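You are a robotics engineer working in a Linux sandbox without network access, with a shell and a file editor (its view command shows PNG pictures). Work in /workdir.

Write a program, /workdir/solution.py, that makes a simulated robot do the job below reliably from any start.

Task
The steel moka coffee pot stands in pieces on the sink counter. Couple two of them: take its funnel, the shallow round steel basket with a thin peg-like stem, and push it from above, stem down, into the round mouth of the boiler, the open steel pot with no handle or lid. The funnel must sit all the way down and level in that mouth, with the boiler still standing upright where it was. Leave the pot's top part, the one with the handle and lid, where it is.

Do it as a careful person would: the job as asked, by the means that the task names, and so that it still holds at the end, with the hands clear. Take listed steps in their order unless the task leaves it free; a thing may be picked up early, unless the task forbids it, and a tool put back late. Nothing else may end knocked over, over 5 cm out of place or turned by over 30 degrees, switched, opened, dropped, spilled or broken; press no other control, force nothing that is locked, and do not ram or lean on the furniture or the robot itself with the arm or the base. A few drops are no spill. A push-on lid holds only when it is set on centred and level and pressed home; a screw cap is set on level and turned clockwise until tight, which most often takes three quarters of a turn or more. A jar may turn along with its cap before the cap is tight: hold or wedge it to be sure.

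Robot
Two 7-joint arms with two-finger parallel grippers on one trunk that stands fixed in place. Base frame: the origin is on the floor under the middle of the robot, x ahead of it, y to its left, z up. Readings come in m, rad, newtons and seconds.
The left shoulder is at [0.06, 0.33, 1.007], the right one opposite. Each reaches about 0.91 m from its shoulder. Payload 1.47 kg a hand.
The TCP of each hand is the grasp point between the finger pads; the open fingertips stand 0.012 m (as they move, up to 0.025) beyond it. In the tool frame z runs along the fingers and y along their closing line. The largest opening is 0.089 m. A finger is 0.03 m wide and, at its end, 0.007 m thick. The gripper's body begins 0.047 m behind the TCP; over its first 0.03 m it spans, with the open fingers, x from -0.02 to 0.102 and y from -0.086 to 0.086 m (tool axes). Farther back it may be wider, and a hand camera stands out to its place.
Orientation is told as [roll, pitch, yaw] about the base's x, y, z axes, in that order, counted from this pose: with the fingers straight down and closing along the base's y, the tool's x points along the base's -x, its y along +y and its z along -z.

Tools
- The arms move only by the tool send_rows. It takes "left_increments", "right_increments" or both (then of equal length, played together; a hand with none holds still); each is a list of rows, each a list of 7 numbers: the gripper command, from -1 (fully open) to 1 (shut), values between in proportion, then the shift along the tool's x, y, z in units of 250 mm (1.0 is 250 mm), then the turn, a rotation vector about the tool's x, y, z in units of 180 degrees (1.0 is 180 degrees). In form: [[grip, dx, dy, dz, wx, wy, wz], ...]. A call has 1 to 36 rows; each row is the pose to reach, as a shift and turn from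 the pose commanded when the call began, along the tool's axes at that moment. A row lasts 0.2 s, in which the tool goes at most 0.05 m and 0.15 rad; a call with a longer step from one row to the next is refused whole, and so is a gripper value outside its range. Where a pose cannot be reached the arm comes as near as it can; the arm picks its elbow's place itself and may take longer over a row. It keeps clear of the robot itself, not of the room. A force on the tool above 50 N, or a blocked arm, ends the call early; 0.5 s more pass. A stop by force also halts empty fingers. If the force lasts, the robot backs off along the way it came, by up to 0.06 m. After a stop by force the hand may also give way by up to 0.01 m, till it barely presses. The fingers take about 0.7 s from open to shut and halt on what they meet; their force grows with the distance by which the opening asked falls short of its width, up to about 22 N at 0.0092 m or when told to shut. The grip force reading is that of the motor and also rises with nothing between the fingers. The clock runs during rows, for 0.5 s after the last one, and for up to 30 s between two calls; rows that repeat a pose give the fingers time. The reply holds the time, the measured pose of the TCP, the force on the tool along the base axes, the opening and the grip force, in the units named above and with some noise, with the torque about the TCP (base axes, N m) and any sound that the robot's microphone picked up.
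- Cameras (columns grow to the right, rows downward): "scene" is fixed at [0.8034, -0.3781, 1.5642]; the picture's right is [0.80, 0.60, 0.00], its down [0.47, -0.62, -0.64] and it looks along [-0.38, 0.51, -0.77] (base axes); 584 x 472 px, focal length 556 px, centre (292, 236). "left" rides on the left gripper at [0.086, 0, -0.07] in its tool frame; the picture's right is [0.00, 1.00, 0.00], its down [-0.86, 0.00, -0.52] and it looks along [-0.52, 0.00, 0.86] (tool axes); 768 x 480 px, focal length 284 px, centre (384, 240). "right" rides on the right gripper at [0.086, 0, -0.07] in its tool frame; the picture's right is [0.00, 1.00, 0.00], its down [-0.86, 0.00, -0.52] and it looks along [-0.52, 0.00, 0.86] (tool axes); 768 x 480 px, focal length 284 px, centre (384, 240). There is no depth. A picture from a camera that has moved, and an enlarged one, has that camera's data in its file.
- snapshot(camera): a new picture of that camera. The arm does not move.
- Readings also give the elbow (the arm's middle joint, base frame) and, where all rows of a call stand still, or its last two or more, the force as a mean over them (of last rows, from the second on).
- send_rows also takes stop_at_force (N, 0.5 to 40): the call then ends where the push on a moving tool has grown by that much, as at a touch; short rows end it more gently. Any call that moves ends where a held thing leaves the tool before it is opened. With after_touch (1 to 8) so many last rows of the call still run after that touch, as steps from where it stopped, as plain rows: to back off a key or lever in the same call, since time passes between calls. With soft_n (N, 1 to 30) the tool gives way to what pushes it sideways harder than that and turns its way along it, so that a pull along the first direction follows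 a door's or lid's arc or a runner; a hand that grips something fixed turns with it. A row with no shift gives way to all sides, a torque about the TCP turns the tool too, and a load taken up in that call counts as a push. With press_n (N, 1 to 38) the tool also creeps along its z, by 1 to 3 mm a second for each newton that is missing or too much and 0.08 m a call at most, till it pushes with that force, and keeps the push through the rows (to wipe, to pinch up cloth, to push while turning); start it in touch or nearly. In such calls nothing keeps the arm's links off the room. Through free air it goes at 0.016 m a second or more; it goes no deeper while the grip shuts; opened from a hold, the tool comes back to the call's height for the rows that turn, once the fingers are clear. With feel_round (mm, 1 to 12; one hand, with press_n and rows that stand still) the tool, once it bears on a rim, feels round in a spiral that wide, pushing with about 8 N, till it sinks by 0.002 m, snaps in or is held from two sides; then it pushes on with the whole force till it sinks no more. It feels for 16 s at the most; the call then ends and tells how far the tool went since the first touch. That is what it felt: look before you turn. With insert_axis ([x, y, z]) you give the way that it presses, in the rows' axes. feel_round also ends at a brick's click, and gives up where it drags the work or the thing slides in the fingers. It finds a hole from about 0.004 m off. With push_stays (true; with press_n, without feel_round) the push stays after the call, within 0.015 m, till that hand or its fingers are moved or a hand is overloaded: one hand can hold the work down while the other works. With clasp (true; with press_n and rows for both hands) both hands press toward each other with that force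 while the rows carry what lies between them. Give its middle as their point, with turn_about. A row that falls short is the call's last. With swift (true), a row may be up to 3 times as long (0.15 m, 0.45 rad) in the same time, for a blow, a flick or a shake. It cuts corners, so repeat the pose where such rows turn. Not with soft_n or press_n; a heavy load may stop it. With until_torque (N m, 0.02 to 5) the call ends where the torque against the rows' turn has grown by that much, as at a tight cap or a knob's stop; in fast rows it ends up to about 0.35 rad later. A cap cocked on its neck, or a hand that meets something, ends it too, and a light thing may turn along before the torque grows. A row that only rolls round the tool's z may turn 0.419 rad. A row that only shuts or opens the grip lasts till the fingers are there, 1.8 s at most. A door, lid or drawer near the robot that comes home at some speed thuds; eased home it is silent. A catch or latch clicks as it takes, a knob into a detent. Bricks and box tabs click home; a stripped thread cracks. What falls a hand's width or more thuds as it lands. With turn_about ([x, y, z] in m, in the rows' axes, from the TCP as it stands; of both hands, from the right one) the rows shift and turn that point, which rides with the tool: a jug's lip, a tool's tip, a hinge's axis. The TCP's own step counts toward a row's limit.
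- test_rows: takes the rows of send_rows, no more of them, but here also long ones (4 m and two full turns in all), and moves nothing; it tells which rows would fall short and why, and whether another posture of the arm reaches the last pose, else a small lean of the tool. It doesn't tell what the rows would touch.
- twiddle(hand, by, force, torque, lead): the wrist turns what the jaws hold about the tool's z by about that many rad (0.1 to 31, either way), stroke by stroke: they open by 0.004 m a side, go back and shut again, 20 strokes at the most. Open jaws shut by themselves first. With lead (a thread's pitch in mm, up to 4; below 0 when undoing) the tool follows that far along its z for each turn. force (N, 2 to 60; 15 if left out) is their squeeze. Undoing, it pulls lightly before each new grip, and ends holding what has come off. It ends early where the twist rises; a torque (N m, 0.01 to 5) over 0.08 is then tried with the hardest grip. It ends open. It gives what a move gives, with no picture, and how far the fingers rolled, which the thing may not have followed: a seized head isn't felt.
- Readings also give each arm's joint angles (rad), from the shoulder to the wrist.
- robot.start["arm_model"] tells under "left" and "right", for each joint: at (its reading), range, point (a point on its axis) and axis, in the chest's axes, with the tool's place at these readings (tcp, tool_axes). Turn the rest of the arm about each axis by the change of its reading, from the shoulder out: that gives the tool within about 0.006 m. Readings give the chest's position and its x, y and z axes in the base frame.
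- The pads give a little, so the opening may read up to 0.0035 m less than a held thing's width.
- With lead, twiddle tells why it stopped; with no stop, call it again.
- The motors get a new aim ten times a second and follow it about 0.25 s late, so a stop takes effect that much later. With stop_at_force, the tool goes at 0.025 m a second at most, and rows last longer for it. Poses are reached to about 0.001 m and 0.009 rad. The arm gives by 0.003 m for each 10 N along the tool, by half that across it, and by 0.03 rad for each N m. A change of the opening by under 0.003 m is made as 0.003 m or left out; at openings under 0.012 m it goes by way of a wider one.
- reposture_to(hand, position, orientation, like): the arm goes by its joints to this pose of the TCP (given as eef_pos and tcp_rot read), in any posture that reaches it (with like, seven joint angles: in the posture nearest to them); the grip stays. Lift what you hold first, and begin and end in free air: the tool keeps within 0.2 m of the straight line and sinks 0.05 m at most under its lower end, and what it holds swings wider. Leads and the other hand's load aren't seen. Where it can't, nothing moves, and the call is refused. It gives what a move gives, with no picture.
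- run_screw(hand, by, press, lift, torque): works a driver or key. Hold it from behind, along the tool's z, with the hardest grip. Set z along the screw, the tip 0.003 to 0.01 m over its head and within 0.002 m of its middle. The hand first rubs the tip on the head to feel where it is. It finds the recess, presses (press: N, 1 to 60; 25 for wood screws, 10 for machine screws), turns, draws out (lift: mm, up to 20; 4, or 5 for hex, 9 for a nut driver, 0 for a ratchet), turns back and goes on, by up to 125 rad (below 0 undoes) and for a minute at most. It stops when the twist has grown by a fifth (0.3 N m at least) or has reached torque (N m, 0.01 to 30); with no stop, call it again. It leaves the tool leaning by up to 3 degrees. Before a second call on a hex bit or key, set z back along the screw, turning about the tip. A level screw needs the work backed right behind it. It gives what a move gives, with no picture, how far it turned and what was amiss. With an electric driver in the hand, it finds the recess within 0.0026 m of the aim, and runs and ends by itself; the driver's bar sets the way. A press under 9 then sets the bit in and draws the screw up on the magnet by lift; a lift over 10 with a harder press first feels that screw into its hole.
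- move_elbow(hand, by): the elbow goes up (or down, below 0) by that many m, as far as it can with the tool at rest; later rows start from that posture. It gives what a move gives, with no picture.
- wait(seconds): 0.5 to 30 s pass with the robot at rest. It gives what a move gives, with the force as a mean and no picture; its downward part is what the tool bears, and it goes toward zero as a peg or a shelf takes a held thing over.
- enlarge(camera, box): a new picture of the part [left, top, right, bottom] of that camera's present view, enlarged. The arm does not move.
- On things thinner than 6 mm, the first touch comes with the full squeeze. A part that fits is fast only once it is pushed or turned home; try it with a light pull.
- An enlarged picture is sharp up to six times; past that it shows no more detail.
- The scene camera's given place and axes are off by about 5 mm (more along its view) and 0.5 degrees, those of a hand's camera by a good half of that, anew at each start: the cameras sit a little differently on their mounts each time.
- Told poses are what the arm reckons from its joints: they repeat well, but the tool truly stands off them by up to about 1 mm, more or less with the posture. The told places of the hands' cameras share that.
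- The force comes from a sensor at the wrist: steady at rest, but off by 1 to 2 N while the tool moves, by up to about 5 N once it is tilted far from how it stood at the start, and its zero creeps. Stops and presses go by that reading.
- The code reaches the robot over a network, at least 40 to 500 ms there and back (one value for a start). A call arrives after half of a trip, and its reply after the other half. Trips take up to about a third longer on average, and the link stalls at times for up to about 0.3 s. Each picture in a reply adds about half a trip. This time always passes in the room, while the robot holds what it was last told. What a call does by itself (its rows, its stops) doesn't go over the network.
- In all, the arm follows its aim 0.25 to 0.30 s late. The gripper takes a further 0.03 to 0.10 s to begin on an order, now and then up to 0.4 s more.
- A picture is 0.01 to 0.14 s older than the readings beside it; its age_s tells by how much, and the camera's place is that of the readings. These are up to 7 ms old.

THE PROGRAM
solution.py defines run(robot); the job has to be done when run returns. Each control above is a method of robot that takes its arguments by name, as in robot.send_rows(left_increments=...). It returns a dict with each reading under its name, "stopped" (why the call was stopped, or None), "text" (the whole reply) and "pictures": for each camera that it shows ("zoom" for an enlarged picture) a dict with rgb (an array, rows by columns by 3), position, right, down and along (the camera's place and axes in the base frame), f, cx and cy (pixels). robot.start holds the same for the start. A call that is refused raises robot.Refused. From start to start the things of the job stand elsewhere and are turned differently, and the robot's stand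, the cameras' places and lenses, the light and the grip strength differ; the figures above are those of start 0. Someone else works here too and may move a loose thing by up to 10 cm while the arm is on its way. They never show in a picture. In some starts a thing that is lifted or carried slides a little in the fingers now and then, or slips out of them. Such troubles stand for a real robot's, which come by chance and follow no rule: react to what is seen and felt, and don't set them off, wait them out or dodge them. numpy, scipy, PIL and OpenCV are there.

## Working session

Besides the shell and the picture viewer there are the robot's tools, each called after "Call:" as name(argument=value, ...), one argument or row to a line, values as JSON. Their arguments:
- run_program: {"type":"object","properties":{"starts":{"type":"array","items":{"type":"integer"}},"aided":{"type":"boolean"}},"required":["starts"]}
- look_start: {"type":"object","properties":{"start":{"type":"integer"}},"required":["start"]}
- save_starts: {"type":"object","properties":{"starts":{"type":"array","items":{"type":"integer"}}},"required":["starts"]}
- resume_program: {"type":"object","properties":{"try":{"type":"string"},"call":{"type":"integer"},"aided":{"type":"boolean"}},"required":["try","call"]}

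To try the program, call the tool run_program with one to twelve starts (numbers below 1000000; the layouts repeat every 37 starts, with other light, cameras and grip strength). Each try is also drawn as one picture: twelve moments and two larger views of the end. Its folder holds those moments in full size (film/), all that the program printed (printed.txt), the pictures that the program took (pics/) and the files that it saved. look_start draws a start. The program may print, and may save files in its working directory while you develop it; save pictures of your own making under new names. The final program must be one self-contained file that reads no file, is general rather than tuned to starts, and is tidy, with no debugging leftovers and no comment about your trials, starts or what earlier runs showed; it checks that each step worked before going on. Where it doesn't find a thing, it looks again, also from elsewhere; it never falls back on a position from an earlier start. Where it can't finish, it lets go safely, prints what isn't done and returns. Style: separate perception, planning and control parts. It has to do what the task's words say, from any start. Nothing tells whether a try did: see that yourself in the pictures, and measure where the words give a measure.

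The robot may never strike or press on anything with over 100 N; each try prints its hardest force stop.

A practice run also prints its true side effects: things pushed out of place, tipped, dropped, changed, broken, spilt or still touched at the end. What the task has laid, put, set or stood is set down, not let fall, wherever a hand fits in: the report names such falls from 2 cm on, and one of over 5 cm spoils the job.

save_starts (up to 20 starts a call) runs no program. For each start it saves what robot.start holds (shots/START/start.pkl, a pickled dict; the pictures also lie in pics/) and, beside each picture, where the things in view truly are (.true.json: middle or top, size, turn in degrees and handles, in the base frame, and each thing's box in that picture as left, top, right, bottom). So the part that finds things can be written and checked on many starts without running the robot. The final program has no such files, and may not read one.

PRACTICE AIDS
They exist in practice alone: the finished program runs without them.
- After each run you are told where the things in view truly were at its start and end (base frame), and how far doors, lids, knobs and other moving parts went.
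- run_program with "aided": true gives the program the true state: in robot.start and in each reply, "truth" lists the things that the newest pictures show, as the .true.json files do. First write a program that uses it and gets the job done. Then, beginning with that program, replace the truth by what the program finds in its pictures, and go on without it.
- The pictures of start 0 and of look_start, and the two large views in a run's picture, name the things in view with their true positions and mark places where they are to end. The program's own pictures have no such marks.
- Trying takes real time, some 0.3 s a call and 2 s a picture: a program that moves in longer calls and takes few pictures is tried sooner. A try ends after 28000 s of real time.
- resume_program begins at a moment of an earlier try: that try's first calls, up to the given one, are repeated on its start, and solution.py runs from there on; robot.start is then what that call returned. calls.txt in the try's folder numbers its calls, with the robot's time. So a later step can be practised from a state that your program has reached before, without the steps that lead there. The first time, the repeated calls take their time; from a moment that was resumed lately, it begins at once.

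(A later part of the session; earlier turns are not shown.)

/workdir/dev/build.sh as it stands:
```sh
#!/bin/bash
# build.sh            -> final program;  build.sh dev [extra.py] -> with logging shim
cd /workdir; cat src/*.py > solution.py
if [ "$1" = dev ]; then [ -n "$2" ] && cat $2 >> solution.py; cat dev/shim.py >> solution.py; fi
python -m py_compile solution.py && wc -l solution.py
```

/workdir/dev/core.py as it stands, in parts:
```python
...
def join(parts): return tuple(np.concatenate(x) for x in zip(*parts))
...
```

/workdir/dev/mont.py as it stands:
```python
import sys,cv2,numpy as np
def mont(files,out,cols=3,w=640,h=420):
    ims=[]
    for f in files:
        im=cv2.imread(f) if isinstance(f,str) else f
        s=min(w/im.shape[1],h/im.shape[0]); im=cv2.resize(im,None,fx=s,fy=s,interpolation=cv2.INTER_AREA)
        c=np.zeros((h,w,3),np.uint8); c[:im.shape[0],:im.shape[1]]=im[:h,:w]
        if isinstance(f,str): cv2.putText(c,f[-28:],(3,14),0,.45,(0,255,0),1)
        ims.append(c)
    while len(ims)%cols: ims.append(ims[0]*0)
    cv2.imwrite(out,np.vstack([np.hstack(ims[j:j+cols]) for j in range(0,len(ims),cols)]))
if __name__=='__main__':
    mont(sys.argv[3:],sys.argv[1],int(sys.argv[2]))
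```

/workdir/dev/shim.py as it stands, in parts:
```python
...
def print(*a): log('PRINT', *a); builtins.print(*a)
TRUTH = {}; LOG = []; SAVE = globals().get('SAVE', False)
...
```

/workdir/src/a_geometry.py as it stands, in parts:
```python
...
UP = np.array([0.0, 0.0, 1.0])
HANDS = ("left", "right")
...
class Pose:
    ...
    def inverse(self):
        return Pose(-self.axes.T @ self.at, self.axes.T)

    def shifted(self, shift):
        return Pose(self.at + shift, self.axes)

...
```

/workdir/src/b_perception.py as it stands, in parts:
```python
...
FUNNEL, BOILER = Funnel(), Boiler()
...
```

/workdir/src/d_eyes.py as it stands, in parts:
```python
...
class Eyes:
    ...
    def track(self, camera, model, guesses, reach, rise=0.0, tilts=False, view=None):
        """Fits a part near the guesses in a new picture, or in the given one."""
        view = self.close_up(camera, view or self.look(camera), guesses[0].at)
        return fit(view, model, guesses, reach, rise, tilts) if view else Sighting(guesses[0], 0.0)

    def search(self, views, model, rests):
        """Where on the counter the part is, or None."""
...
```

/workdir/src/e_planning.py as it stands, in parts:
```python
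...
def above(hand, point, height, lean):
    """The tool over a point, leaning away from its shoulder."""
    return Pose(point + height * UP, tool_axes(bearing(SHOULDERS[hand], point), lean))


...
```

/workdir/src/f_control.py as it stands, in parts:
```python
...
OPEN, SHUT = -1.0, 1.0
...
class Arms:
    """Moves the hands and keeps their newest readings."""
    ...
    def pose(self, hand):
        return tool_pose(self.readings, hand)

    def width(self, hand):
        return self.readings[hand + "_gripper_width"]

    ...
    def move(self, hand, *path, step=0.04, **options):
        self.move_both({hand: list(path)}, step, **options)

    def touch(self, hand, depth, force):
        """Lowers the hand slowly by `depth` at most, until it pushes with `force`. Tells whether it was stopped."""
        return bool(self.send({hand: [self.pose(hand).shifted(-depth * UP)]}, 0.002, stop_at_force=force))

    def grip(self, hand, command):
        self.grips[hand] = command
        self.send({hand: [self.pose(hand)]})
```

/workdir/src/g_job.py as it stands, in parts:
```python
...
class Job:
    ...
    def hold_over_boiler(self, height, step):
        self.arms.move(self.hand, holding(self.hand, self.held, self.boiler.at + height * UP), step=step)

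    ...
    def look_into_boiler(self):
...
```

View /workdir/runs/010_start0/film.png

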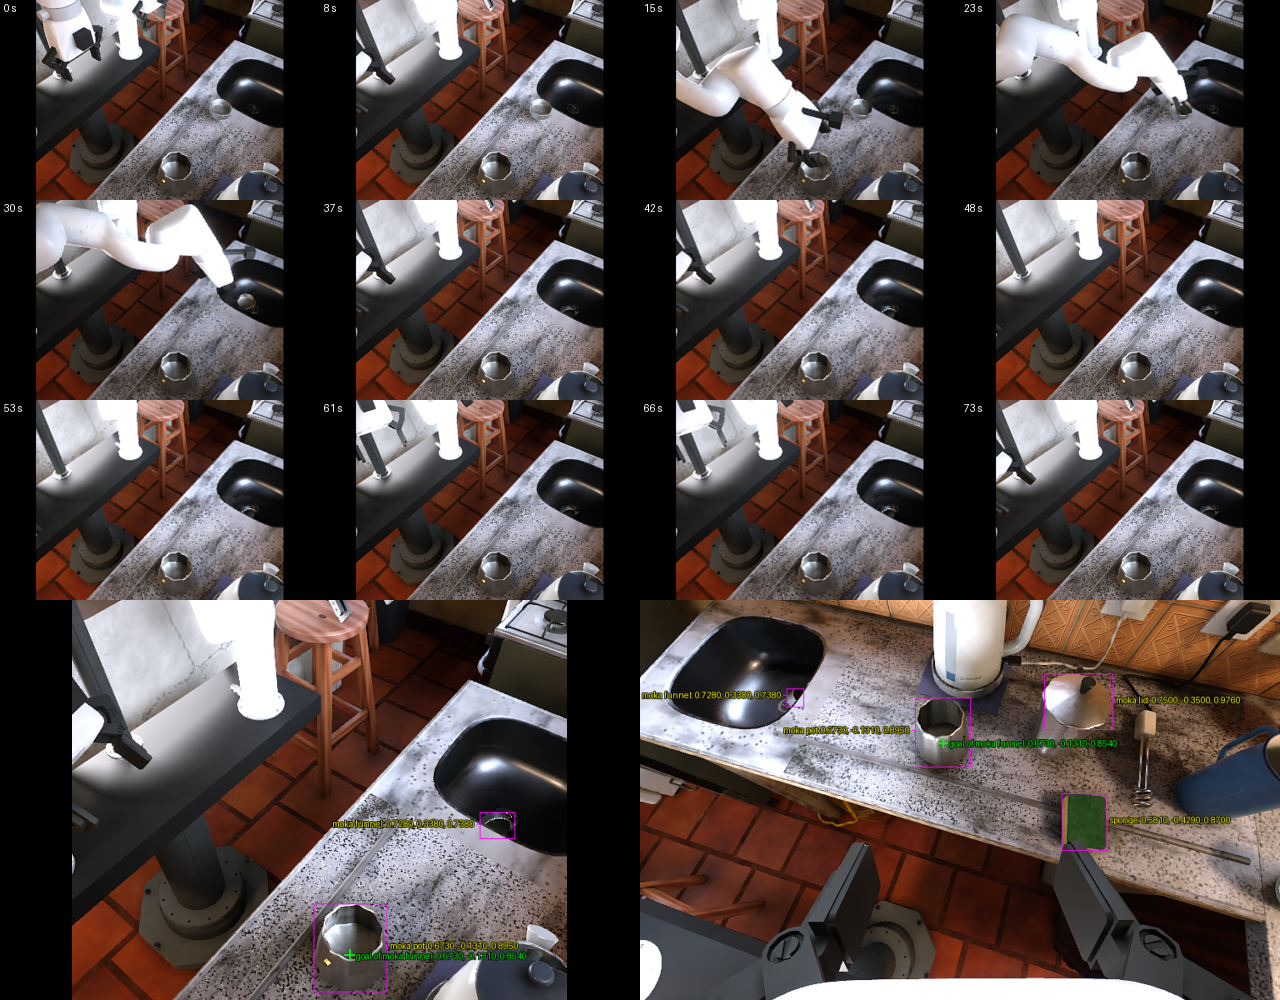

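Call:
run_program(
  starts=[1,2,3,5,7,9,10,12,13,17,18,19],
  aided=true,
)

```text
start 1: the program ran to its end; ended at 48 s after 49 calls; force stops 0; side effects: none; picture: runs/011_start1/film.png
truly, at the start (base frame, m): moka funnel middle [0.73, -0.053, 0.893], turned 158.0 degrees
truly, at the end (base frame, m): moka funnel middle [0.708, -0.224, 0.897], turned 145.0 degrees; moka pot top [0.708, -0.226, 0.854], turned 131.0 degrees; moka pot middle [0.708, -0.226, 0.895], turned 131.0 degrees; sponge middle [0.631, -0.479, 0.87]
truly, parts that move: moka lid turns from 0 (shut) to 100 (open) degrees: -0 at the start, -0 to -0 on the way, -0 at the end; kettle lid turns from 0 (shut) to 82 (open) degrees: -0 at the start, -0 to -0 on the way, -0 at the end; kettle switch turns from 0 (shut) to 14 (open) degrees: 0 at the start, 0 to 0 on the way, 0 at the end
depth 0.02288710538790162 True tilt 0.8066375448520395
The funnel sits all the way down and level in the boiler.

start 2: the program ran to its end; ended at 52 s after 49 calls; force stops 0; side effects: none; picture: runs/011_start2/film.png
truly, at the start (base frame, m): moka funnel middle [0.727, 0.081, 0.893], turned -41.0 degrees; moka pot top [0.764, -0.222, 0.854], turned 1.0 degrees; moka pot middle [0.764, -0.222, 0.895], turned 1.0 degrees; sponge middle [0.631, -0.479, 0.87]; moka lid middle [0.8, -0.4, 0.976], turned to -0.0 degrees (shut 0.0, open 100.0)
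truly, at the end (base frame, m): moka funnel middle [0.765, -0.227, 0.897], turned -66.0 degrees; moka pot top [0.764, -0.222, 0.854], turned 1.0 degrees; sponge middle [0.631, -0.479, 0.87]
truly, parts that move: moka lid turns from 0 (shut) to 100 (open) degrees: -0 at the start, -0 to -0 on the way, -0 at the end; kettle lid turns from 0 (shut) to 82 (open) degrees: -0 at the start, -0 to -0 on the way, -0 at the end; kettle switch turns from 0 (shut) to 14 (open) degrees: 0 at the start, 0 to 0 on the way, 0 at the end; sink tap turns from 0 (shut) to 120 (open) degrees: 0 at the start, 0 to 0 on the way, 0 at the end
depth 0.023395799371173864 True tilt 2.4094379281934306
The funnel sits all the way down and level in the boiler.

start 3: the program ran to its end; ended at 49 s after 50 calls; force stops 0; side effects: none; picture: runs/011_start3/film.png
truly, at the start (base frame, m): moka funnel middle [0.677, -0.013, 0.893], turned -144.0 degrees; moka pot middle [0.614, -0.172, 0.895], turned 13.0 degrees; moka lid middle [0.7, -0.45, 0.976], turned to -0.0 degrees (shut 0.0, open 100.0); sponge middle [0.531, -0.529, 0.87]; moka top middle [0.725, -0.45, 0.909], turned 0.0 degrees; kettle lid middle [0.834, -0.228, 1.065], turned to -0.0 degrees (shut 0.0, open 82.0)
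truly, at the end (base frame, m): moka funnel middle [0.614, -0.172, 0.897], turned -153.0 degrees; moka pot top [0.614, -0.172, 0.854], turned 13.0 degrees; moka pot middle [0.614, -0.172, 0.895], turned 13.0 degrees; moka lid middle [0.7, -0.45, 0.976], turned to -0.0 degrees (shut 0.0, open 100.0); kettle lid middle [0.834, -0.228, 1.065], turned to -0.0 degrees (shut 0.0, open 82.0); sponge middle [0.531, -0.529, 0.87]
truly, parts that move: moka lid turns from 0 (shut) to 100 (open) degrees: -0 at the start, -0 to -0 on the way, -0 at the end; kettle lid turns from 0 (shut) to 82 (open) degrees: -0 at the start, -0 to -0 on the way, -0 at the end; kettle switch turns from 0 (shut) to 14 (open) degrees: 0 at the start, 0 to 0 on the way, 0 at the end; sink tap turns from 0 (shut) to 120 (open) degrees: 0 at the start, 0 to 0 on the way, 0 at the end
depth 0.022287085685814167 True tilt 1.7519021901736413
The funnel sits all the way down and level in the boiler.

start 5: the program ran to its end; ended at 69 s after 50 calls; force stops 0; side effects: none; picture: runs/011_start5/film.png
truly, at the start (base frame, m): moka funnel middle [0.805, 0.235, 0.893], turned 177.0 degrees; moka pot middle [0.713, 0.004, 0.895], turned 117.0 degrees
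truly, at the end (base frame, m): moka funnel middle [0.713, 0.004, 0.897], turned 158.0 degrees; sponge middle [0.631, -0.379, 0.87]; moka lid middle [0.8, -0.3, 0.976], turned to -0.0 degrees (shut 0.0, open 100.0)
truly, parts that move: moka lid turns from 0 (shut) to 100 (open) degrees: -0 at the start, -0 to -0 on the way, -0 at the end; kettle lid turns from 0 (shut) to 82 (open) degrees: -0 at the start, -0 to -0 on the way, -0 at the end; kettle switch turns from 0 (shut) to 14 (open) degrees: 0 at the start, 0 to 0 on the way, 0 at the end
depth 0.023698404989499156 True tilt 0.38109743819212033
The funnel sits all the way down and level in the boiler.

start 7: the program ran to its end; ended at 58 s after 50 calls; force stops 0; side effects: none; picture: runs/011_start7/film.png
truly, at the start (base frame, m): moka funnel middle [0.739, 0.084, 0.893], turned 70.0 degrees; moka pot middle [0.664, -0.11, 0.895], turned -29.0 degrees; sponge middle [0.581, -0.479, 0.87]; moka lid middle [0.75, -0.4, 0.976], turned to -0.0 degrees (shut 0.0, open 100.0); moka top middle [0.775, -0.4, 0.909], turned 0.0 degrees
truly, at the end (base frame, m): moka funnel middle [0.663, -0.112, 0.897], turned 58.0 degrees; moka pot middle [0.664, -0.11, 0.895], turned -29.0 degrees; moka lid middle [0.75, -0.4, 0.976], turned to -0.0 degrees (shut 0.0, open 100.0); sponge middle [0.581, -0.479, 0.87]
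truly, parts that move: moka lid turns from 0 (shut) to 100 (open) degrees: -0 at the start, -0 to -0 on the way, -0 at the end; kettle lid turns from 0 (shut) to 82 (open) degrees: -0 at the start, -0 to -0 on the way, -0 at the end; kettle switch turns from 0 (shut) to 14 (open) degrees: 0 at the start, 0 to 0 on the way, 0 at the end
depth 0.022743934654472886 True tilt 2.310706443084249
The funnel sits all the way down and level in the boiler.

start 9: the program ran to its end; ended at 61 s after 50 calls; force stops 0; side effects: none; picture: runs/011_start9/film.png
truly, at the start (base frame, m): moka funnel middle [0.719, 0.151, 0.893], turned -128.0 degrees; moka pot top [0.725, -0.094, 0.854], turned 76.0 degrees; sponge middle [0.631, -0.429, 0.87]; moka pot middle [0.725, -0.094, 0.895], turned 76.0 degrees; moka lid middle [0.8, -0.35, 0.976], turned to -0.0 degrees (shut 0.0, open 100.0)
truly, at the end (base frame, m): moka funnel middle [0.728, -0.091, 0.897], turned -145.0 degrees; sponge middle [0.631, -0.429, 0.87]; moka lid middle [0.8, -0.35, 0.976], turned to -0.0 degrees (shut 0.0, open 100.0)
truly, parts that move: moka lid turns from 0 (shut) to 100 (open) degrees: -0 at the start, -0 to -0 on the way, -0 at the end; kettle lid turns from 0 (shut) to 82 (open) degrees: -0 at the start, -0 to -0 on the way, -0 at the end; kettle switch turns from 0 (shut) to 14 (open) degrees: 0 at the start, 0 to 0 on the way, 0 at the end
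depth 0.024160397786041732 True tilt 0.22167100791421596
The funnel sits all the way down and level in the boiler.

start 10: the program ran to its end; ended at 69 s after 50 calls; force stops 0; side effects: none; picture: runs/011_start10/film.png
truly, at the start (base frame, m): moka funnel middle [0.696, 0.177, 0.893], turned -150.0 degrees; moka pot top [0.688, -0.16, 0.854], turned 96.0 degrees; moka pot middle [0.688, -0.16, 0.895], turned 96.0 degrees; sponge middle [0.581, -0.379, 0.87]; moka lid middle [0.75, -0.3, 0.976], turned to -0.0 degrees (shut 0.0, open 100.0)
truly, at the end (base frame, m): moka funnel middle [0.688, -0.16, 0.897], turned -175.0 degrees; sponge middle [0.581, -0.379, 0.87]; moka lid middle [0.75, -0.3, 0.976], turned to -0.0 degrees (shut 0.0, open 100.0); moka pot middle [0.688, -0.16, 0.895], turned 96.0 degrees; moka top middle [0.775, -0.3, 0.909], turned 0.0 degrees
truly, parts that move: moka lid turns from 0 (shut) to 100 (open) degrees: -0 at the start, -0 to -0 on the way, -0 at the end; kettle lid turns from 0 (shut) to 82 (open) degrees: -0 at the start, -0 to -0 on the way, -0 at the end; kettle switch turns from 0 (shut) to 14 (open) degrees: 0 at the start, 0 to 0 on the way, 0 at the end
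depth 0.023296528043107 True tilt 1.017817179106443
The funnel sits all the way down and level in the boiler.

start 12: the program ran to its end; ended at 62 s after 50 calls; force stops 0; side effects: none; picture: runs/011_start12/film.png
truly, at the start (base frame, m): moka funnel middle [0.665, 0.203, 0.893], turned 180.0 degrees; moka pot middle [0.679, -0.103, 0.895], turned 40.0 degrees; sponge middle [0.581, -0.329, 0.87]; moka lid middle [0.75, -0.25, 0.976], turned to -0.0 degrees (shut 0.0, open 100.0)
truly, at the end (base frame, m): moka funnel middle [0.679, -0.106, 0.897], turned 157.0 degrees; sponge middle [0.581, -0.329, 0.87]; moka lid middle [0.75, -0.25, 0.976], turned to -0.0 degrees (shut 0.0, open 100.0); moka pot middle [0.679, -0.103, 0.895], turned 40.0 degrees; moka top middle [0.775, -0.25, 0.909], turned 0.0 degrees
truly, parts that move: moka lid turns from 0 (shut) to 100 (open) degrees: -0 at the start, -0 to -0 on the way, -0 at the end; kettle lid turns from 0 (shut) to 82 (open) degrees: -0 at the start, -0 to -0 on the way, -0 at the end; kettle switch turns from 0 (shut) to 14 (open) degrees: 0 at the start, 0 to 0 on the way, 0 at the end
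depth 0.02290715953625222 True tilt 3.397203007276276
The funnel sits all the way down and level in the boiler.

start 13: the program ran to its end; ended at 66 s after 50 calls; force stops 0; side effects: none; picture: runs/011_start13/film.png
truly, at the start (base frame, m): moka funnel middle [0.771, 0.19, 0.893], turned -102.0 degrees; moka pot middle [0.685, -0.073, 0.895], turned -93.0 degrees; sponge middle [0.581, -0.379, 0.87]; moka lid middle [0.75, -0.3, 0.976], turned to -0.0 degrees (shut 0.0, open 100.0)
truly, at the end (base frame, m): moka funnel middle [0.685, -0.073, 0.897], turned -123.0 degrees; sponge middle [0.581, -0.379, 0.87]; moka lid middle [0.75, -0.3, 0.976], turned to -0.0 degrees (shut 0.0, open 100.0); moka pot middle [0.685, -0.073, 0.895], turned -93.0 degrees; moka top middle [0.775, -0.3, 0.909], turned 0.0 degrees
truly, parts that move: moka lid turns from 0 (shut) to 100 (open) degrees: -0 at the start, -0 to -0 on the way, -0 at the end; kettle lid turns from 0 (shut) to 82 (open) degrees: -0 at the start, -0 to -0 on the way, -0 at the end; kettle switch turns from 0 (shut) to 14 (open) degrees: 0 at the start, 0 to 0 on the way, 0 at the end; sink tap turns from 0 (shut) to 120 (open) degrees: 0 at the start, 0 to 0 on the way, 0 at the end
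depth 0.0233142797331084 True tilt 1.2123128640214045
The funnel sits all the way down and level in the boiler.

start 17: the program ran to its end; ended at 66 s after 50 calls; force stops 0; side effects: none; picture: runs/011_start17/film.png
truly, at the start (base frame, m): moka funnel middle [0.776, 0.085, 0.893], turned -87.0 degrees; sponge middle [0.581, -0.379, 0.87]; moka pot middle [0.683, -0.101, 0.895], turned 18.0 degrees
truly, at the end (base frame, m): moka funnel middle [0.679, -0.104, 0.897], turned -102.0 degrees; sponge middle [0.581, -0.379, 0.87]; moka lid middle [0.75, -0.3, 0.976], turned to -0.0 degrees (shut 0.0, open 100.0); moka pot middle [0.683, -0.101, 0.895], turned 18.0 degrees; moka top middle [0.775, -0.3, 0.909], turned 0.0 degrees
truly, parts that move: moka lid turns from 0 (shut) to 100 (open) degrees: -0 at the start, -0 to -0 on the way, -0 at the end; kettle lid turns from 0 (shut) to 82 (open) degrees: -0 at the start, -0 to -0 on the way, -0 at the end; kettle switch turns from 0 (shut) to 14 (open) degrees: 0 at the start, 0 to 0 on the way, 0 at the end
depth 0.023279935682150144 True tilt 4.78705626192811
The funnel sits all the way down and level in the boiler.

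start 18: the program ran to its end; ended at 59 s after 50 calls; force stops 0; side effects: none; picture: runs/011_start18/film.png
truly, at the start (base frame, m): moka funnel middle [0.766, 0.193, 0.893], turned 169.0 degrees; moka pot top [0.661, -0.108, 0.854], turned -172.0 degrees; moka pot middle [0.661, -0.108, 0.895], turned -172.0 degrees; sponge middle [0.581, -0.329, 0.87]; moka lid middle [0.75, -0.25, 0.976], turned to -0.0 degrees (shut 0.0, open 100.0)
truly, at the end (base frame, m): moka funnel middle [0.66, -0.107, 0.897], turned 141.0 degrees; sponge middle [0.581, -0.329, 0.87]; moka lid middle [0.75, -0.25, 0.976], turned to -0.0 degrees (shut 0.0, open 100.0); moka pot middle [0.661, -0.108, 0.895], turned -172.0 degrees; moka top middle [0.775, -0.25, 0.909], turned 0.0 degrees
truly, parts that move: moka lid turns from 0 (shut) to 100 (open) degrees: -0 at the start, -0 to -0 on the way, -0 at the end; kettle lid turns from 0 (shut) to 82 (open) degrees: -0 at the start, -0 to -0 on the way, -0 at the end; kettle switch turns from 0 (shut) to 14 (open) degrees: 0 at the start, 0 to 0 on the way, 0 at the end; sink tap turns from 0 (shut) to 120 (open) degrees: 0 at the start, 0 to 0 on the way, 0 at the end
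depth 0.024029014244978386 True tilt 1.0659232752265806
The funnel sits all the way down and level in the boiler.

start 19: the program ran to its end; ended at 48 s after 50 calls; force stops 0; side effects: none; picture: runs/011_start19/film.png
truly, at the start (base frame, m): moka funnel middle [0.66, 0.069, 0.893], turned 5.0 degrees; sponge middle [0.581, -0.379, 0.87]
truly, at the end (base frame, m): moka funnel middle [0.696, -0.111, 0.897], turned -10.0 degrees; sponge middle [0.581, -0.379, 0.87]; moka lid middle [0.75, -0.3, 0.976], turned to -0.0 degrees (shut 0.0, open 100.0); moka pot middle [0.693, -0.107, 0.895], turned -154.0 degrees; moka top middle [0.775, -0.3, 0.909], turned 0.0 degrees
truly, parts that move: moka lid turns from 0 (shut) to 100 (open) degrees: -0 at the start, -0 to -0 on the way, -0 at the end; kettle switch turns from 0 (shut) to 14 (open) degrees: 0 at the start, 0 to 0 on the way, 0 at the end
depth 0.02178716851613549 True tilt 4.4925701266793565
The funnel sits all the way down and level in the boiler.
```

```bash
cd /workdir; cat > dev/s1.py <<'E'
import sys,glob,re
for d in sorted(glob.glob(f'runs/{sys.argv[1]}_start*'),key=lambda d:int(d.split('start')[1])):
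    seq=[];last=None;errs=[];ws=[]
    for l in open(d+'/trace.txt'):
        m=re.search(r'w ([\d.]+) ([\d.]+) f\[(.*?)\] t(\d+)',l)
        if m:
            w=float(m[1]); st='H' if .06<w<.076 else 'S' if w<.01 else 'o'
            if seq or st=='H': seq.append(st+m[4]+('!' if 'left the tool' in l else ''))
            if st=='H': ws.append(w)
    print(d[9:],' '.join(seq[:int(sys.argv[2]) if len(sys.argv)>2 else 14]),'w',ws[:1],ws[-1:])
E
python dev/s1.py 011; grep -h -B7 -A4 ' w 0.088. .*0.897\]' runs/011_start17/trace.txt | head -12 | cut -c1-190
```

```text
start1 H1 H1 H0 H0 H1 H0 o0 o0 S0 S0 S0 S0 o0 o0 w [0.0721] [0.0721]
start2 H0 H0 H1 H0 H0 H0 o2 o2 S2 S2 S2 S2 o2 o2 w [0.0716] [0.0716]
start3 H0 H0 H1 H1 H1 H1 o0 o0 S0 S0 S0 S0 o0 o0 w [0.0713] [0.0713]
start5 H0 H1 H1 H1 H1 H1 o1 o0 S0 S0 S0 S0 o0 o0 w [0.0715] [0.0715]
start7 H0 H0 H1 H1 H1 H1 o0 o0 S0 S0 S0 S0 o0 o0 w [0.072] [0.0715]
start9 H0 H0 H1 H0 H0 H0 o1 o1 S1 S1 S1 S1 o1 o1 w [0.0719] [0.0719]
start10 H0 H0 H0 H0 H0 H0 o0 o0 S0 S0 S0 S0 o0 o0 w [0.0721] [0.0721]
start12 H1 H1 H1 H1 H1 H1 o0 o0 S0 S0 S0 S0 o0 o0 w [0.0708] [0.0708]
start13 H1 H1 H1 H0 H0 H0 o0 o0 S0 S0 S0 S0 o0 o0 w [0.072] [0.072]
start17 H2 H2 H4 H1 H1 H1 o4 o4 S4 S4 S4 S4 o4 o4 w [0.0719] [0.0716]
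start18 H1 H1 H0 H1 H1 H1 o1 o0 S0 S0 S1 S0 o0 o0 w [0.0721] [0.0716]
start19 H1 H1 H1 H1 H1 H1 o4 o4 S4 S4 S4 S4 o4 o4 w [0.0718] [0.0718]
    32 see right boiler 0.82 [ 0.6812 -0.1006  0.9391] tilt 0.0 err [-1.8  0.4 -0.9]
33 t=40.6 l 5 [ 0.6824 -0.101   0.9709] F [0.3, 0.3, 0.1] w 0.0716 26.4 f[0.683, -0.1, 0.938] t1 p[0.683, -0.101, 0.895] t0  
    34 see left funnel 0.86 [ 0.6831 -0.0996  0.9818] tilt 0.4 err [-0.1  0.2 -0.2]
    36 see right boiler 0.51 [ 0.6812 -0.1008  0.9391] tilt 0.0 err [-1.8  0.2 -0.9]
37 t=44.4 l 9 [ 0.6829 -0.1009  0.9663] F [0.8, 1.1, 0.6] w 0.0716 27.0 f[0.684, -0.1, 0.934] t1 p[0.683, -0.101, 0.895] t0 stopped in row 6 (left hand): the force on the tool changed by as 
38 t=45.5 l 1 [ 0.6823 -0.1019  0.9672] F [0.0, -0.1, -0.2] w 0.0716 26.9 f[0.683, -0.101, 0.935] t1 p[0.683, -0.101, 0.895] t0  
    39 see left funnel 0.88 [ 0.6835 -0.1001  0.9782] tilt 0.4 err [ 0.2 -0.1  0.2]
40 t=47.5 l 1 [ 0.6825 -0.1017  0.9674] F [-0.1, 0.0, 0.1] w 0.0887 0.2 f[0.679, -0.104, 0.897] t4 p[0.683, -0.101, 0.895] t0  
41 t=48.9 l 3 [ 0.6824 -0.0998  1.0148] F [0.4, 0.0, -0.1] w 0.0887 0.1 f[0.679, -0.104, 0.897] t4 p[0.683, -0.101, 0.895] t0  
    42 see left boiler 0.98 [ 0.6824 -0.1004  0.9392] tilt 0.0 err [-0.6  0.6 -0.8]
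    42 see left funnel 0.85 [ 0.6805 -0.1006  0.9392] tilt 4.7 err [-0.9  0.8 -0.6]
43 t=51.3 l 1 [ 0.6824 -0.1     1.0152] F [0.3, 0.3, 0.2] w 0.0 22.3 f[0.679, -0.104, 0.897] t4 p[0.683, -0.101, 0.895] t0  
```

```bash
cd /workdir; sed -n '36,42p' runs/011_start19/calls.txt | cut -c1-160; grep -E '^ *(33|34|37|38|39|40|42) ' runs/011_start19/trace.txt | cut -c1-170
cat > dev/x1.py <<'E'


def run(robot):
    arms = Arms(robot)
    hand = min(HANDS, key=lambda h: arms.pose(h).at[2])
    w = arms.width(hand)
    for d in (-0.004, -0.001, 0.002, 0.005, 0.008):
        arms.grip(hand, 1 - 2 * (w + d) / 0.0888)
    arms.grip(hand, OPEN)
    print(open('trace.txt').read())
E
dev/build.sh dev dev/x1.py
```

```text
36 28.8 s enlarge
37 31.0 s send_rows
38 31.8 s send_rows
39 31.9 s snapshot
40 33.2 s send_rows
41 34.6 s send_rows
42 34.7 s snapshot
33 t=28.2 r 5 [ 0.6902 -0.1076  0.9693] F [-0.1, 0.6, -1.1] w 0.0718 28.2 f[0.692, -0.108, 0.935] t1 p[0.693, -0.107, 0.895] t0  
    34 see right funnel 0.83 [ 0.6917 -0.1075  0.9765] tilt 0.2 err [-0.2 -0.4 -1.5]
37 t=31.0 r 9 [ 0.691  -0.1074  0.9619] F [0.0, 1.2, 0.2] w 0.0718 27.7 f[0.693, -0.107, 0.928] t1 p[0.693, -0.107, 0.895] t0 stopped in row 7 (right hand): the force on 
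38 t=31.8 r 1 [ 0.6909 -0.1074  0.9624] F [-0.4, 1.0, -0.7] w 0.0718 27.5 f[0.693, -0.107, 0.928] t1 p[0.693, -0.107, 0.895] t0  
    39 see right funnel 0.81 [ 0.6922 -0.1072  0.9697] tilt 0.0 err [-0.8 -0.2 -1.3]
40 t=33.2 r 1 [ 0.691  -0.1075  0.963 ] F [-0.2, 0.9, -0.4] w 0.0889 0.1 f[0.696, -0.111, 0.897] t4 p[0.693, -0.107, 0.895] t0  
    42 see right boiler 0.9 [ 0.6919 -0.1075  0.9362] tilt 0.0 err [-1.1 -0.5 -3.8]
    42 see right funnel 0.78 [ 0.6949 -0.1092  0.9362] tilt 5.0 err [-1.7 -1.9 -3.6]
767 solution.py
```

Call:
resume_program(
  try="011_start19",
  call=38,
  aided=true,
)

```text
start 19: the program ran to its end; ended at 39 s after 6 calls; force stops 0; side effects: none; picture: runs/012_start19/film.png
truly, at the start (base frame, m): moka funnel middle [0.66, 0.069, 0.893], turned 5.0 degrees; sponge middle [0.581, -0.379, 0.87]
truly, at the end (base frame, m): moka funnel middle [0.695, -0.111, 0.897], turned -10.0 degrees; moka pot middle [0.693, -0.107, 0.895], turned -154.0 degrees; electric kettle middle [0.889, -0.105, 0.966], turned -80.0 degrees; moka lid middle [0.75, -0.3, 0.976], turned to -0.0 degrees (shut 0.0, open 100.0); moka top middle [0.775, -0.3, 0.909], turned 0.0 degrees; kettle base middle [0.882, -0.074, 0.862], turned -80.0 degrees; blue cloth middle [0.88, -0.075, 0.851], its own corners [[0.777, -0.175, 0.851], [0.974, -0.18, 0.851], [0.98, 0.018, 0.853], [0.783, 0.024, 0.851]], 100% lying open; kettle switch middle [0.902, -0.177, 0.889], turned to 0.0 degrees (shut 0.0, open 14.0); sponge middle [0.581, -0.379, 0.87]; kettle base cord middle [0.959, -0.288, 0.876]; immersion heater middle [0.748, -0.48, 0.867], turned 180.0 degrees
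truly, parts that move: moka lid turns from 0 (shut) to 100 (open) degrees: -0 at the start, -0 to -0 on the way, -0 at the end; kettle switch turns from 0 (shut) to 14 (open) degrees: 0 at the start, 0 to 0 on the way, 0 at the end
1 t=32.6 r 1 [ 0.6908 -0.1075  0.9624] F [-0.2, 1.0, -0.8] w 0.0718 17.4 f[0.693, -0.107, 0.928] t1 p[0.693, -0.107, 0.895] t0  
2 t=34.0 r 1 [ 0.6909 -0.1074  0.9625] F [-0.3, 0.9, -0.4] w 0.0714 0.1 f[0.695, -0.111, 0.897] t3 p[0.693, -0.107, 0.895] t0  
3 t=35.4 r 1 [ 0.6909 -0.1074  0.9624] F [-0.3, 0.9, -0.5] w 0.0741 0.1 f[0.695, -0.111, 0.897] t3 p[0.693, -0.107, 0.895] t0  
4 t=36.8 r 1 [ 0.6909 -0.1074  0.9624] F [-0.3, 1.0, -0.4] w 0.0772 0.2 f[0.695, -0.111, 0.897] t3 p[0.693, -0.107, 0.895] t0  
5 t=37.6 r 1 [ 0.6909 -0.1074  0.9624] F [-0.4, 0.9, -0.4] w 0.08 0.1 f[0.695, -0.111, 0.897] t3 p[0.693, -0.107, 0.895] t0  
6 t=38.7 r 1 [ 0.6909 -0.1074  0.9624] F [-0.3, 0.9, -0.5] w 0.0889 0.0 f[0.695, -0.111, 0.897] t3 p[0.693, -0.107, 0.895] t0
```

```bash
cd /workdir; cat > dev/resume.py <<'E'


def resumed(robot):
    robot.start = dict(robot.start)
    robot.start["pictures"] = {h: robot.snapshot(camera=h)["pictures"][h] for h in HANDS}
    job = Job(robot)
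    job.hand = min(HANDS, key=lambda h: job.arms.pose(h).at[2])
    job.boiler = Pose(np.array(TRUTH["p"]["centre"]) + 0.045 * UP, np.eye(3))
    return job
E
cat dev/resume.py > dev/x2.py; cat >> dev/x2.py <<'E'
SAVE = True
def run(robot):
    job = resumed(robot); arms = job.arms; hand = job.hand
    for lean in np.radians([35, 20]):
        funnel = job.look_into_boiler()
        arms.grip(hand, 0)
        tool = above(hand, funnel.at, 0.0, lean)
        tip = tool.axes @ np.array([-0.015, 0, 0.0215]); tip[:2] = 0
        arms.move(hand, tool.shifted(-tip + 0.02 * UP), tool.shifted(-tip - 0.02 * UP), step=0.012)
        arms.grip(hand, 1 - 2 * 0.07 / 0.0888)
        arms.move(hand, job.tool.shifted(0.006 * UP))
        seen = job.eyes.track(hand, FUNNEL, [funnel.shifted(0.006 * UP)], 0.006, 0.004, True)
        job.held = job.tool.inverse() @ seen.pose
        job.hold_over_boiler(0.004, 0.02)
        seen = job.eyes.track(hand, FUNNEL, [job.tool @ job.held], 0.006, 0.004, True)
        arms.touch(hand, 0.01, 3)
        arms.grip(hand, 0)
        arms.move(hand, job.tool.shifted(0.05 * UP), step=0.02)
        arms.grip(hand, OPEN)
    funnel = job.look_into_boiler()
E
dev/build.sh dev dev/x2.py
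```

```text
786 solution.py
```

Call:
resume_program(
  try="011_start19",
  call=41,
  aided=true,
)

```text
start 19: the program crashed; ended at 40 s after 6 calls; force stops 0; side effects: moka funnel is still touched; picture: runs/013_start19/film.png
truly, at the start (base frame, m): moka funnel middle [0.66, 0.069, 0.893], turned 5.0 degrees; sponge middle [0.581, -0.379, 0.87]
truly, at the end (base frame, m): moka funnel middle [0.695, -0.108, 0.897], turned -9.0 degrees; moka pot middle [0.693, -0.107, 0.895], turned -153.0 degrees; electric kettle middle [0.889, -0.105, 0.966], turned -80.0 degrees; moka lid middle [0.75, -0.3, 0.976], turned to -0.0 degrees (shut 0.0, open 100.0); moka top middle [0.775, -0.3, 0.909], turned 0.0 degrees; kettle base middle [0.882, -0.074, 0.862], turned -80.0 degrees; blue cloth middle [0.88, -0.075, 0.851], its own corners [[0.777, -0.175, 0.851], [0.974, -0.18, 0.851], [0.98, 0.018, 0.853], [0.783, 0.024, 0.851]], 100% lying open; kettle switch middle [0.902, -0.177, 0.889], turned to 0.0 degrees (shut 0.0, open 14.0); sponge middle [0.581, -0.379, 0.87]; kettle base cord middle [0.959, -0.288, 0.876]
truly, parts that move: moka lid turns from 0 (shut) to 100 (open) degrees: -0 at the start, -0 to -0 on the way, -0 at the end; kettle switch turns from 0 (shut) to 14 (open) degrees: 0 at the start, 0 to 0 on the way, 0 at the end
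Traceback (most recent call last):
  File "solution.py", line 783, in run
    try: _run(Spy(robot))
         ~~~~^^^^^^^^^^^^
  File "solution.py", line 734, in run
    arms.move(hand, tool.shifted(-tip + 0.02 * UP), tool.shifted(-tip - 0.02 * UP), step=0.012)
    ~~~~~~~~~^^^^^^^^^^^^^^^^^^^^^^^^^^^^^^^^^^^^^^^^^^^^^^^^^^^^^^^^^^^^^^^^^^^^^^^^^^^^^^^^^^
  File "solution.py", line 548, in move
    self.move_both({hand: list(path)}, step, **options)
    ~~~~~~~~~~~~~~^^^^^^^^^^^^^^^^^^^^^^^^^^^^^^^^^^^^^
  File "solution.py", line 545, in move_both
    raise Setback(f"the {hand} hand fell short of its aim")
<run_path>.Setback: the right hand fell short of its aim
```

```bash
cd /workdir; cut -c1-170 runs/013_start19/trace.txt; ls runs/013_start19/pics
```

```text
3 t=36.5 r 3 [ 0.6925 -0.1066  1.0151] F [-0.1, 0.5, -1.2] w 0.0889 0.2 f[0.696, -0.111, 0.897] t4 p[0.693, -0.107, 0.895] t0  
    4 see right boiler 0.95 [ 0.6922 -0.1079  0.937 ] tilt 0.0 err [-0.8 -0.9 -3. ]
    4 see right funnel 0.88 [ 0.6947 -0.1094  0.937 ] tilt 4.6 err [-1.2 -1.9 -2.8]
5 t=38.0 r 1 [ 0.6924 -0.1067  1.0147] F [-0.3, 0.6, -0.7] w 0.0449 0.1 f[0.696, -0.111, 0.897] t4 p[0.693, -0.107, 0.895] t0  
6 t=40.0 r 7 [ 0.6959 -0.1082  0.9531] F [-1.5, 1.8, 9.2] w 0.0452 1.0 f[0.695, -0.108, 0.897] t3 p[0.693, -0.107, 0.895] t0  
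Traceback (most recent call last):
  File "solution.py", line 783, in run
    try: _run(Spy(robot))
         ~~~~^^^^^^^^^^^^
  File "solution.py", line 734, in run
    arms.move(hand, tool.shifted(-tip + 0.02 * UP), tool.shifted(-tip - 0.02 * UP), step=0.012)
    ~~~~~~~~~^^^^^^^^^^^^^^^^^^^^^^^^^^^^^^^^^^^^^^^^^^^^^^^^^^^^^^^^^^^^^^^^^^^^^^^^^^^^^^^^^^
  File "solution.py", line 548, in move
    self.move_both({hand: list(path)}, step, **options)
    ~~~~~~~~~~~~~~^^^^^^^^^^^^^^^^^^^^^^^^^^^^^^^^^^^^^
  File "solution.py", line 545, in move_both
    raise Setback(f"the {hand} hand fell short of its aim")
<run_path>.Setback: the right hand fell short of its aim

049_left.json
049_left.png
050_right.json
050_right.png
053_right.json
053_right.png
```

```bash
cd /workdir; sed -i 's/arms.grip(hand, 0)/arms.grip(hand, 0.6)/; s/0, 0.0215\]/0, 0.024]/; s/0.07 \/ 0.0888/0.058 \/ 0.0888/' dev/x2.py; dev/build.sh dev dev/x2.py
```

```text
786 solution.py
```

Call:
resume_program(
  try="011_start19",
  call=41,
  aided=true,
)

```text
start 19: the program ran to its end; ended at 65 s after 30 calls; force stops 0; side effects: none; picture: runs/014_start19/film.png
truly, at the start (base frame, m): moka funnel middle [0.66, 0.069, 0.893], turned 5.0 degrees; sponge middle [0.581, -0.379, 0.87]
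truly, at the end (base frame, m): moka funnel middle [0.696, -0.109, 0.897], turned -17.0 degrees; moka pot middle [0.694, -0.112, 0.895], turned -160.0 degrees; moka lid middle [0.75, -0.3, 0.976], turned to -0.0 degrees (shut 0.0, open 100.0); electric kettle middle [0.889, -0.105, 0.966], turned -80.0 degrees; moka top middle [0.775, -0.3, 0.909], turned 0.0 degrees; kettle base middle [0.882, -0.074, 0.862], turned -80.0 degrees; blue cloth middle [0.88, -0.075, 0.851], its own corners [[0.777, -0.175, 0.851], [0.974, -0.18, 0.851], [0.98, 0.018, 0.853], [0.783, 0.024, 0.851]], 100% lying open; kettle switch middle [0.902, -0.177, 0.889], turned to 0.0 degrees (shut 0.0, open 14.0); sponge middle [0.581, -0.379, 0.87]; kettle base cord middle [0.959, -0.288, 0.876]; immersion heater middle [0.748, -0.48, 0.867], turned 180.0 degrees
truly, parts that move: moka lid turns from 0 (shut) to 100 (open) degrees: -0 at the start, -0 to -0 on the way, -0 at the end; kettle switch turns from 0 (shut) to 14 (open) degrees: 0 at the start, 0 to 0 on the way, 0 at the end
```

```bash
cd /workdir; cut -c1-150 runs/014_start19/trace.txt; python dev/mont.py out/a.jpg 3 $(ls runs/014_start19/pics/*right.png | tail -7 | head -6)
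```

```text
3 t=36.5 r 3 [ 0.6925 -0.1066  1.0151] F [-0.1, 0.5, -1.2] w 0.0889 0.2 f[0.696, -0.111, 0.897] t4 p[0.693, -0.107, 0.895] t0  
    4 see right boiler 0.95 [ 0.6922 -0.1079  0.937 ] tilt 0.0 err [-0.8 -0.9 -3. ]
    4 see right funnel 0.88 [ 0.6947 -0.1094  0.937 ] tilt 4.6 err [-1.2 -1.9 -2.8]
5 t=38.2 r 1 [ 0.6924 -0.1066  1.0147] F [-0.3, 0.6, -0.7] w 0.0175 0.1 f[0.696, -0.111, 0.897] t4 p[0.693, -0.107, 0.895] t0  
6 t=40.2 r 7 [ 0.6949 -0.1097  0.9459] F [-0.6, 1.0, -0.5] w 0.0175 0.0 f[0.696, -0.111, 0.897] t4 p[0.693, -0.107, 0.895] t0  
7 t=41.7 r 1 [ 0.6945 -0.1089  0.9478] F [-0.2, 2.6, 2.0] w 0.0585 0.0 f[0.698, -0.122, 0.897] t7 p[0.697, -0.115, 0.895] t0  
8 t=42.5 r 1 [ 0.6953 -0.1104  0.9515] F [-0.4, 1.4, -1.7] w 0.0577 0.0 f[0.698, -0.124, 0.9] t7 p[0.697, -0.117, 0.895] t0  
    9 see right funnel 0.61 [ 0.6972 -0.1183  0.9446] tilt 11.5 err [ 3.  -2.   2.5]
10 t=43.9 r 2 [ 0.6906 -0.1004  0.95  ] F [-0.2, 0.1, 0.4] w 0.0585 0.1 f[0.689, -0.105, 0.897] t5 p[0.694, -0.11, 0.895] t0  
    11 see right funnel 0.61 [ 0.6923 -0.107   0.9386] tilt 5.7 err [-0.3  0.4 -1.2]
12 t=45.5 r 6 [ 0.6904 -0.1009  0.9499] F [-0.6, 0.9, 0.4] w 0.0581 0.1 f[0.689, -0.105, 0.897] t5 p[0.694, -0.11, 0.895] t0 stopped in row 4 (right h
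13 t=46.9 r 1 [ 0.6903 -0.1006  0.9496] F [-0.4, 0.5, -0.8] w 0.0179 0.1 f[0.694, -0.111, 0.897] t4 p[0.694, -0.11, 0.895] t0  
14 t=48.1 r 3 [ 0.6913 -0.1012  1.0003] F [-0.2, 0.9, -1.0] w 0.0179 0.1 f[0.693, -0.113, 0.897] t2 p[0.694, -0.11, 0.895] t0  
15 t=49.6 r 1 [ 0.6913 -0.101   0.9999] F [-0.4, 0.8, -1.4] w 0.0889 0.2 f[0.693, -0.113, 0.897] t2 p[0.694, -0.11, 0.895] t0  
16 t=50.8 r 3 [ 0.6917 -0.1079  1.0124] F [-0.7, 0.9, -1.2] w 0.0889 0.1 f[0.693, -0.113, 0.897] t2 p[0.694, -0.11, 0.895] t0  
    17 see right boiler 0.95 [ 0.693  -0.1105  0.9369] tilt 0.0 err [-1.  -0.5 -3.1]
    17 see right funnel 0.78 [ 0.6932 -0.1125  0.9369] tilt 3.7 err [-1.5 -1.7 -3. ]
18 t=52.6 r 1 [ 0.6917 -0.1077  1.0126] F [-0.3, 1.0, -1.0] w 0.0172 0.1 f[0.693, -0.113, 0.897] t2 p[0.694, -0.11, 0.895] t0  
19 t=54.6 r 7 [ 0.6934 -0.1123  0.944 ] F [-0.2, 0.6, -0.6] w 0.0172 0.1 f[0.693, -0.113, 0.897] t2 p[0.694, -0.11, 0.895] t0  
20 t=55.8 r 1 [ 0.6933 -0.1122  0.9438] F [-0.3, 1.5, -1.0] w 0.0577 0.0 f[0.691, -0.118, 0.898] t7 p[0.694, -0.113, 0.895] t0  
21 t=56.7 r 1 [ 0.6935 -0.1123  0.95  ] F [-0.2, 1.1, -1.3] w 0.0581 0.0 f[0.691, -0.118, 0.902] t7 p[0.694, -0.113, 0.895] t0  
    22 see right funnel 0.57 [ 0.6944 -0.1158  0.9446] tilt 10.1 err [-3.2 -1.5  0.3]
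23 t=58.0 r 2 [ 0.6913 -0.1081  0.9472] F [0.0, -0.1, -0.4] w 0.0581 0.0 f[0.695, -0.109, 0.897] t4 p[0.694, -0.113, 0.895] t0  
    24 see right funnel 0.57 [ 0.6927 -0.1115  0.9376] tilt 2.6 err [-1.  -1.1 -2.3]
25 t=59.5 r 6 [ 0.6913 -0.1078  0.9471] F [-0.3, 0.0, 0.2] w 0.0585 0.0 f[0.695, -0.109, 0.897] t4 p[0.694, -0.113, 0.895] t0 stopped in row 3 (right 
26 t=61.0 r 1 [ 0.691  -0.1076  0.947 ] F [-0.3, 0.6, -1.0] w 0.0179 0.0 f[0.696, -0.109, 0.897] t2 p[0.694, -0.112, 0.895] t0  
27 t=62.2 r 3 [ 0.6901 -0.1071  0.9968] F [-0.2, 0.5, -0.5] w 0.0179 0.1 f[0.696, -0.109, 0.897] t2 p[0.694, -0.112, 0.895] t0  
28 t=63.6 r 1 [ 0.6902 -0.1072  0.9971] F [-0.3, 0.6, -0.6] w 0.0885 0.0 f[0.696, -0.109, 0.897] t2 p[0.694, -0.112, 0.895] t0  
29 t=64.9 r 3 [ 0.6934 -0.1107  1.012 ] F [-0.7, 1.0, -1.0] w 0.0885 0.1 f[0.696, -0.109, 0.897] t2 p[0.694, -0.112, 0.895] t0  
    30 see right boiler 0.99 [ 0.6934 -0.1132  0.9378] tilt 0.0 err [-0.6 -1.2 -2.2]
    30 see right funnel 0.82 [ 0.6953 -0.1118  0.9378] tilt 1.6 err [-0.3 -1.7 -2.2]
```

View /workdir/out/a.jpg

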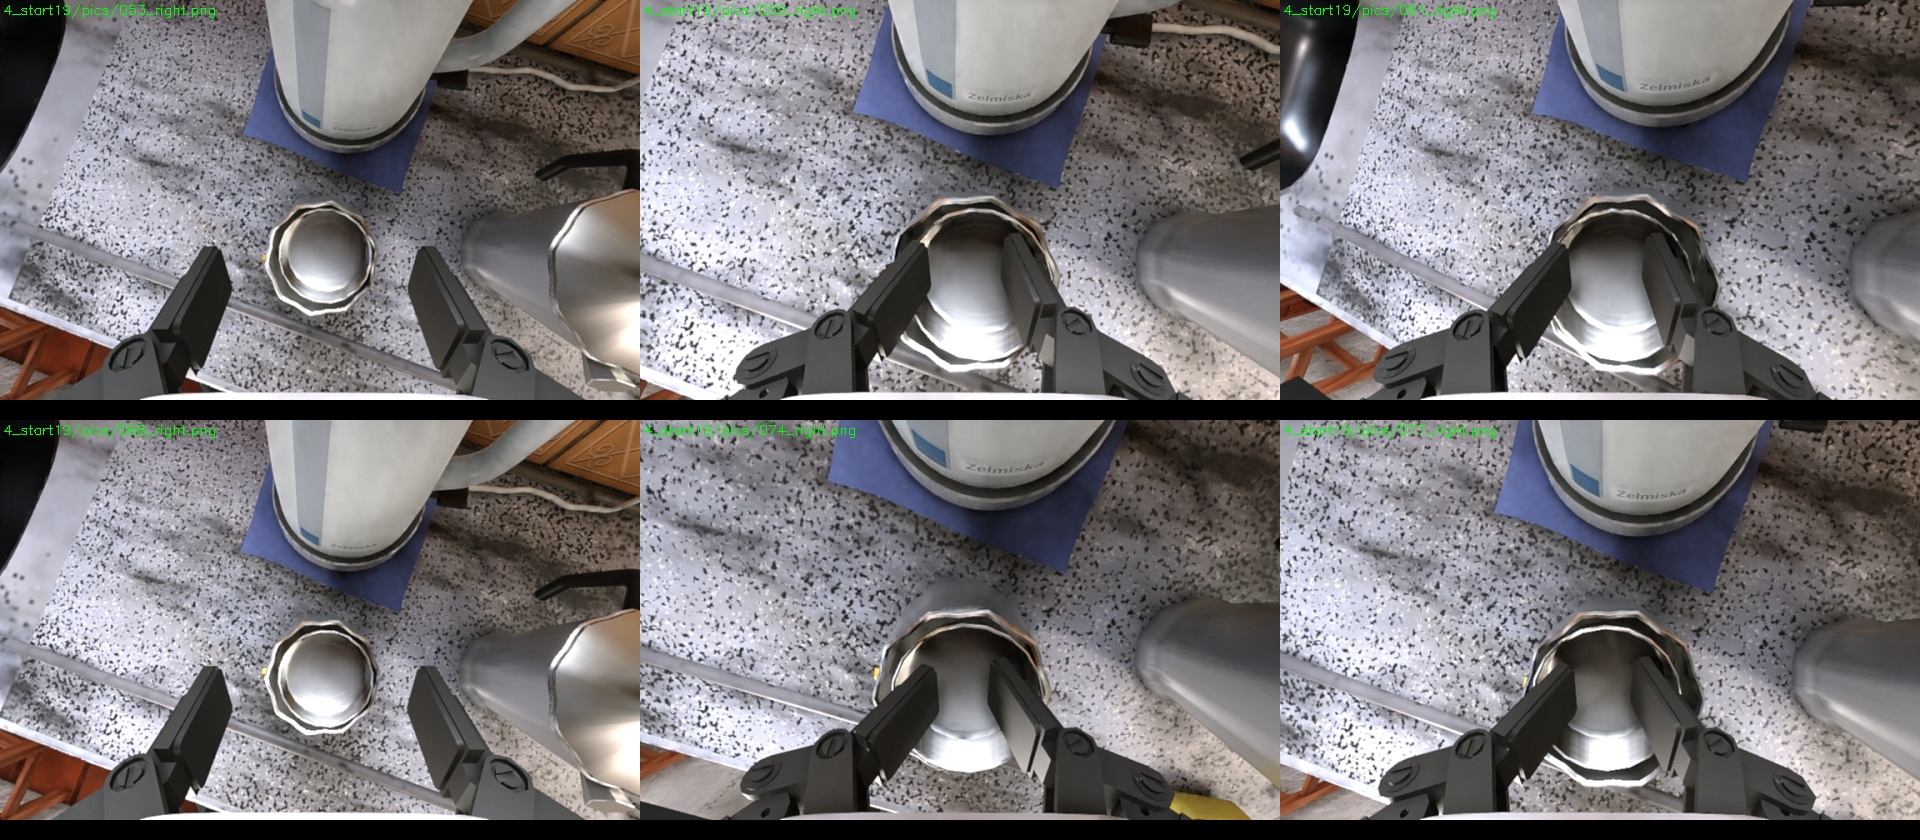

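```bash
cd /workdir
sed -i 's/^GRIP_DEPTH = .*/GRIP_DEPTH = -0.006/' src/e_planning.py; sed -i 's/^def print(\*a).*/def print(*a): log("PRINT", *a)/' dev/shim.py; dev/build.sh dev
```

```text
757 solution.py
```

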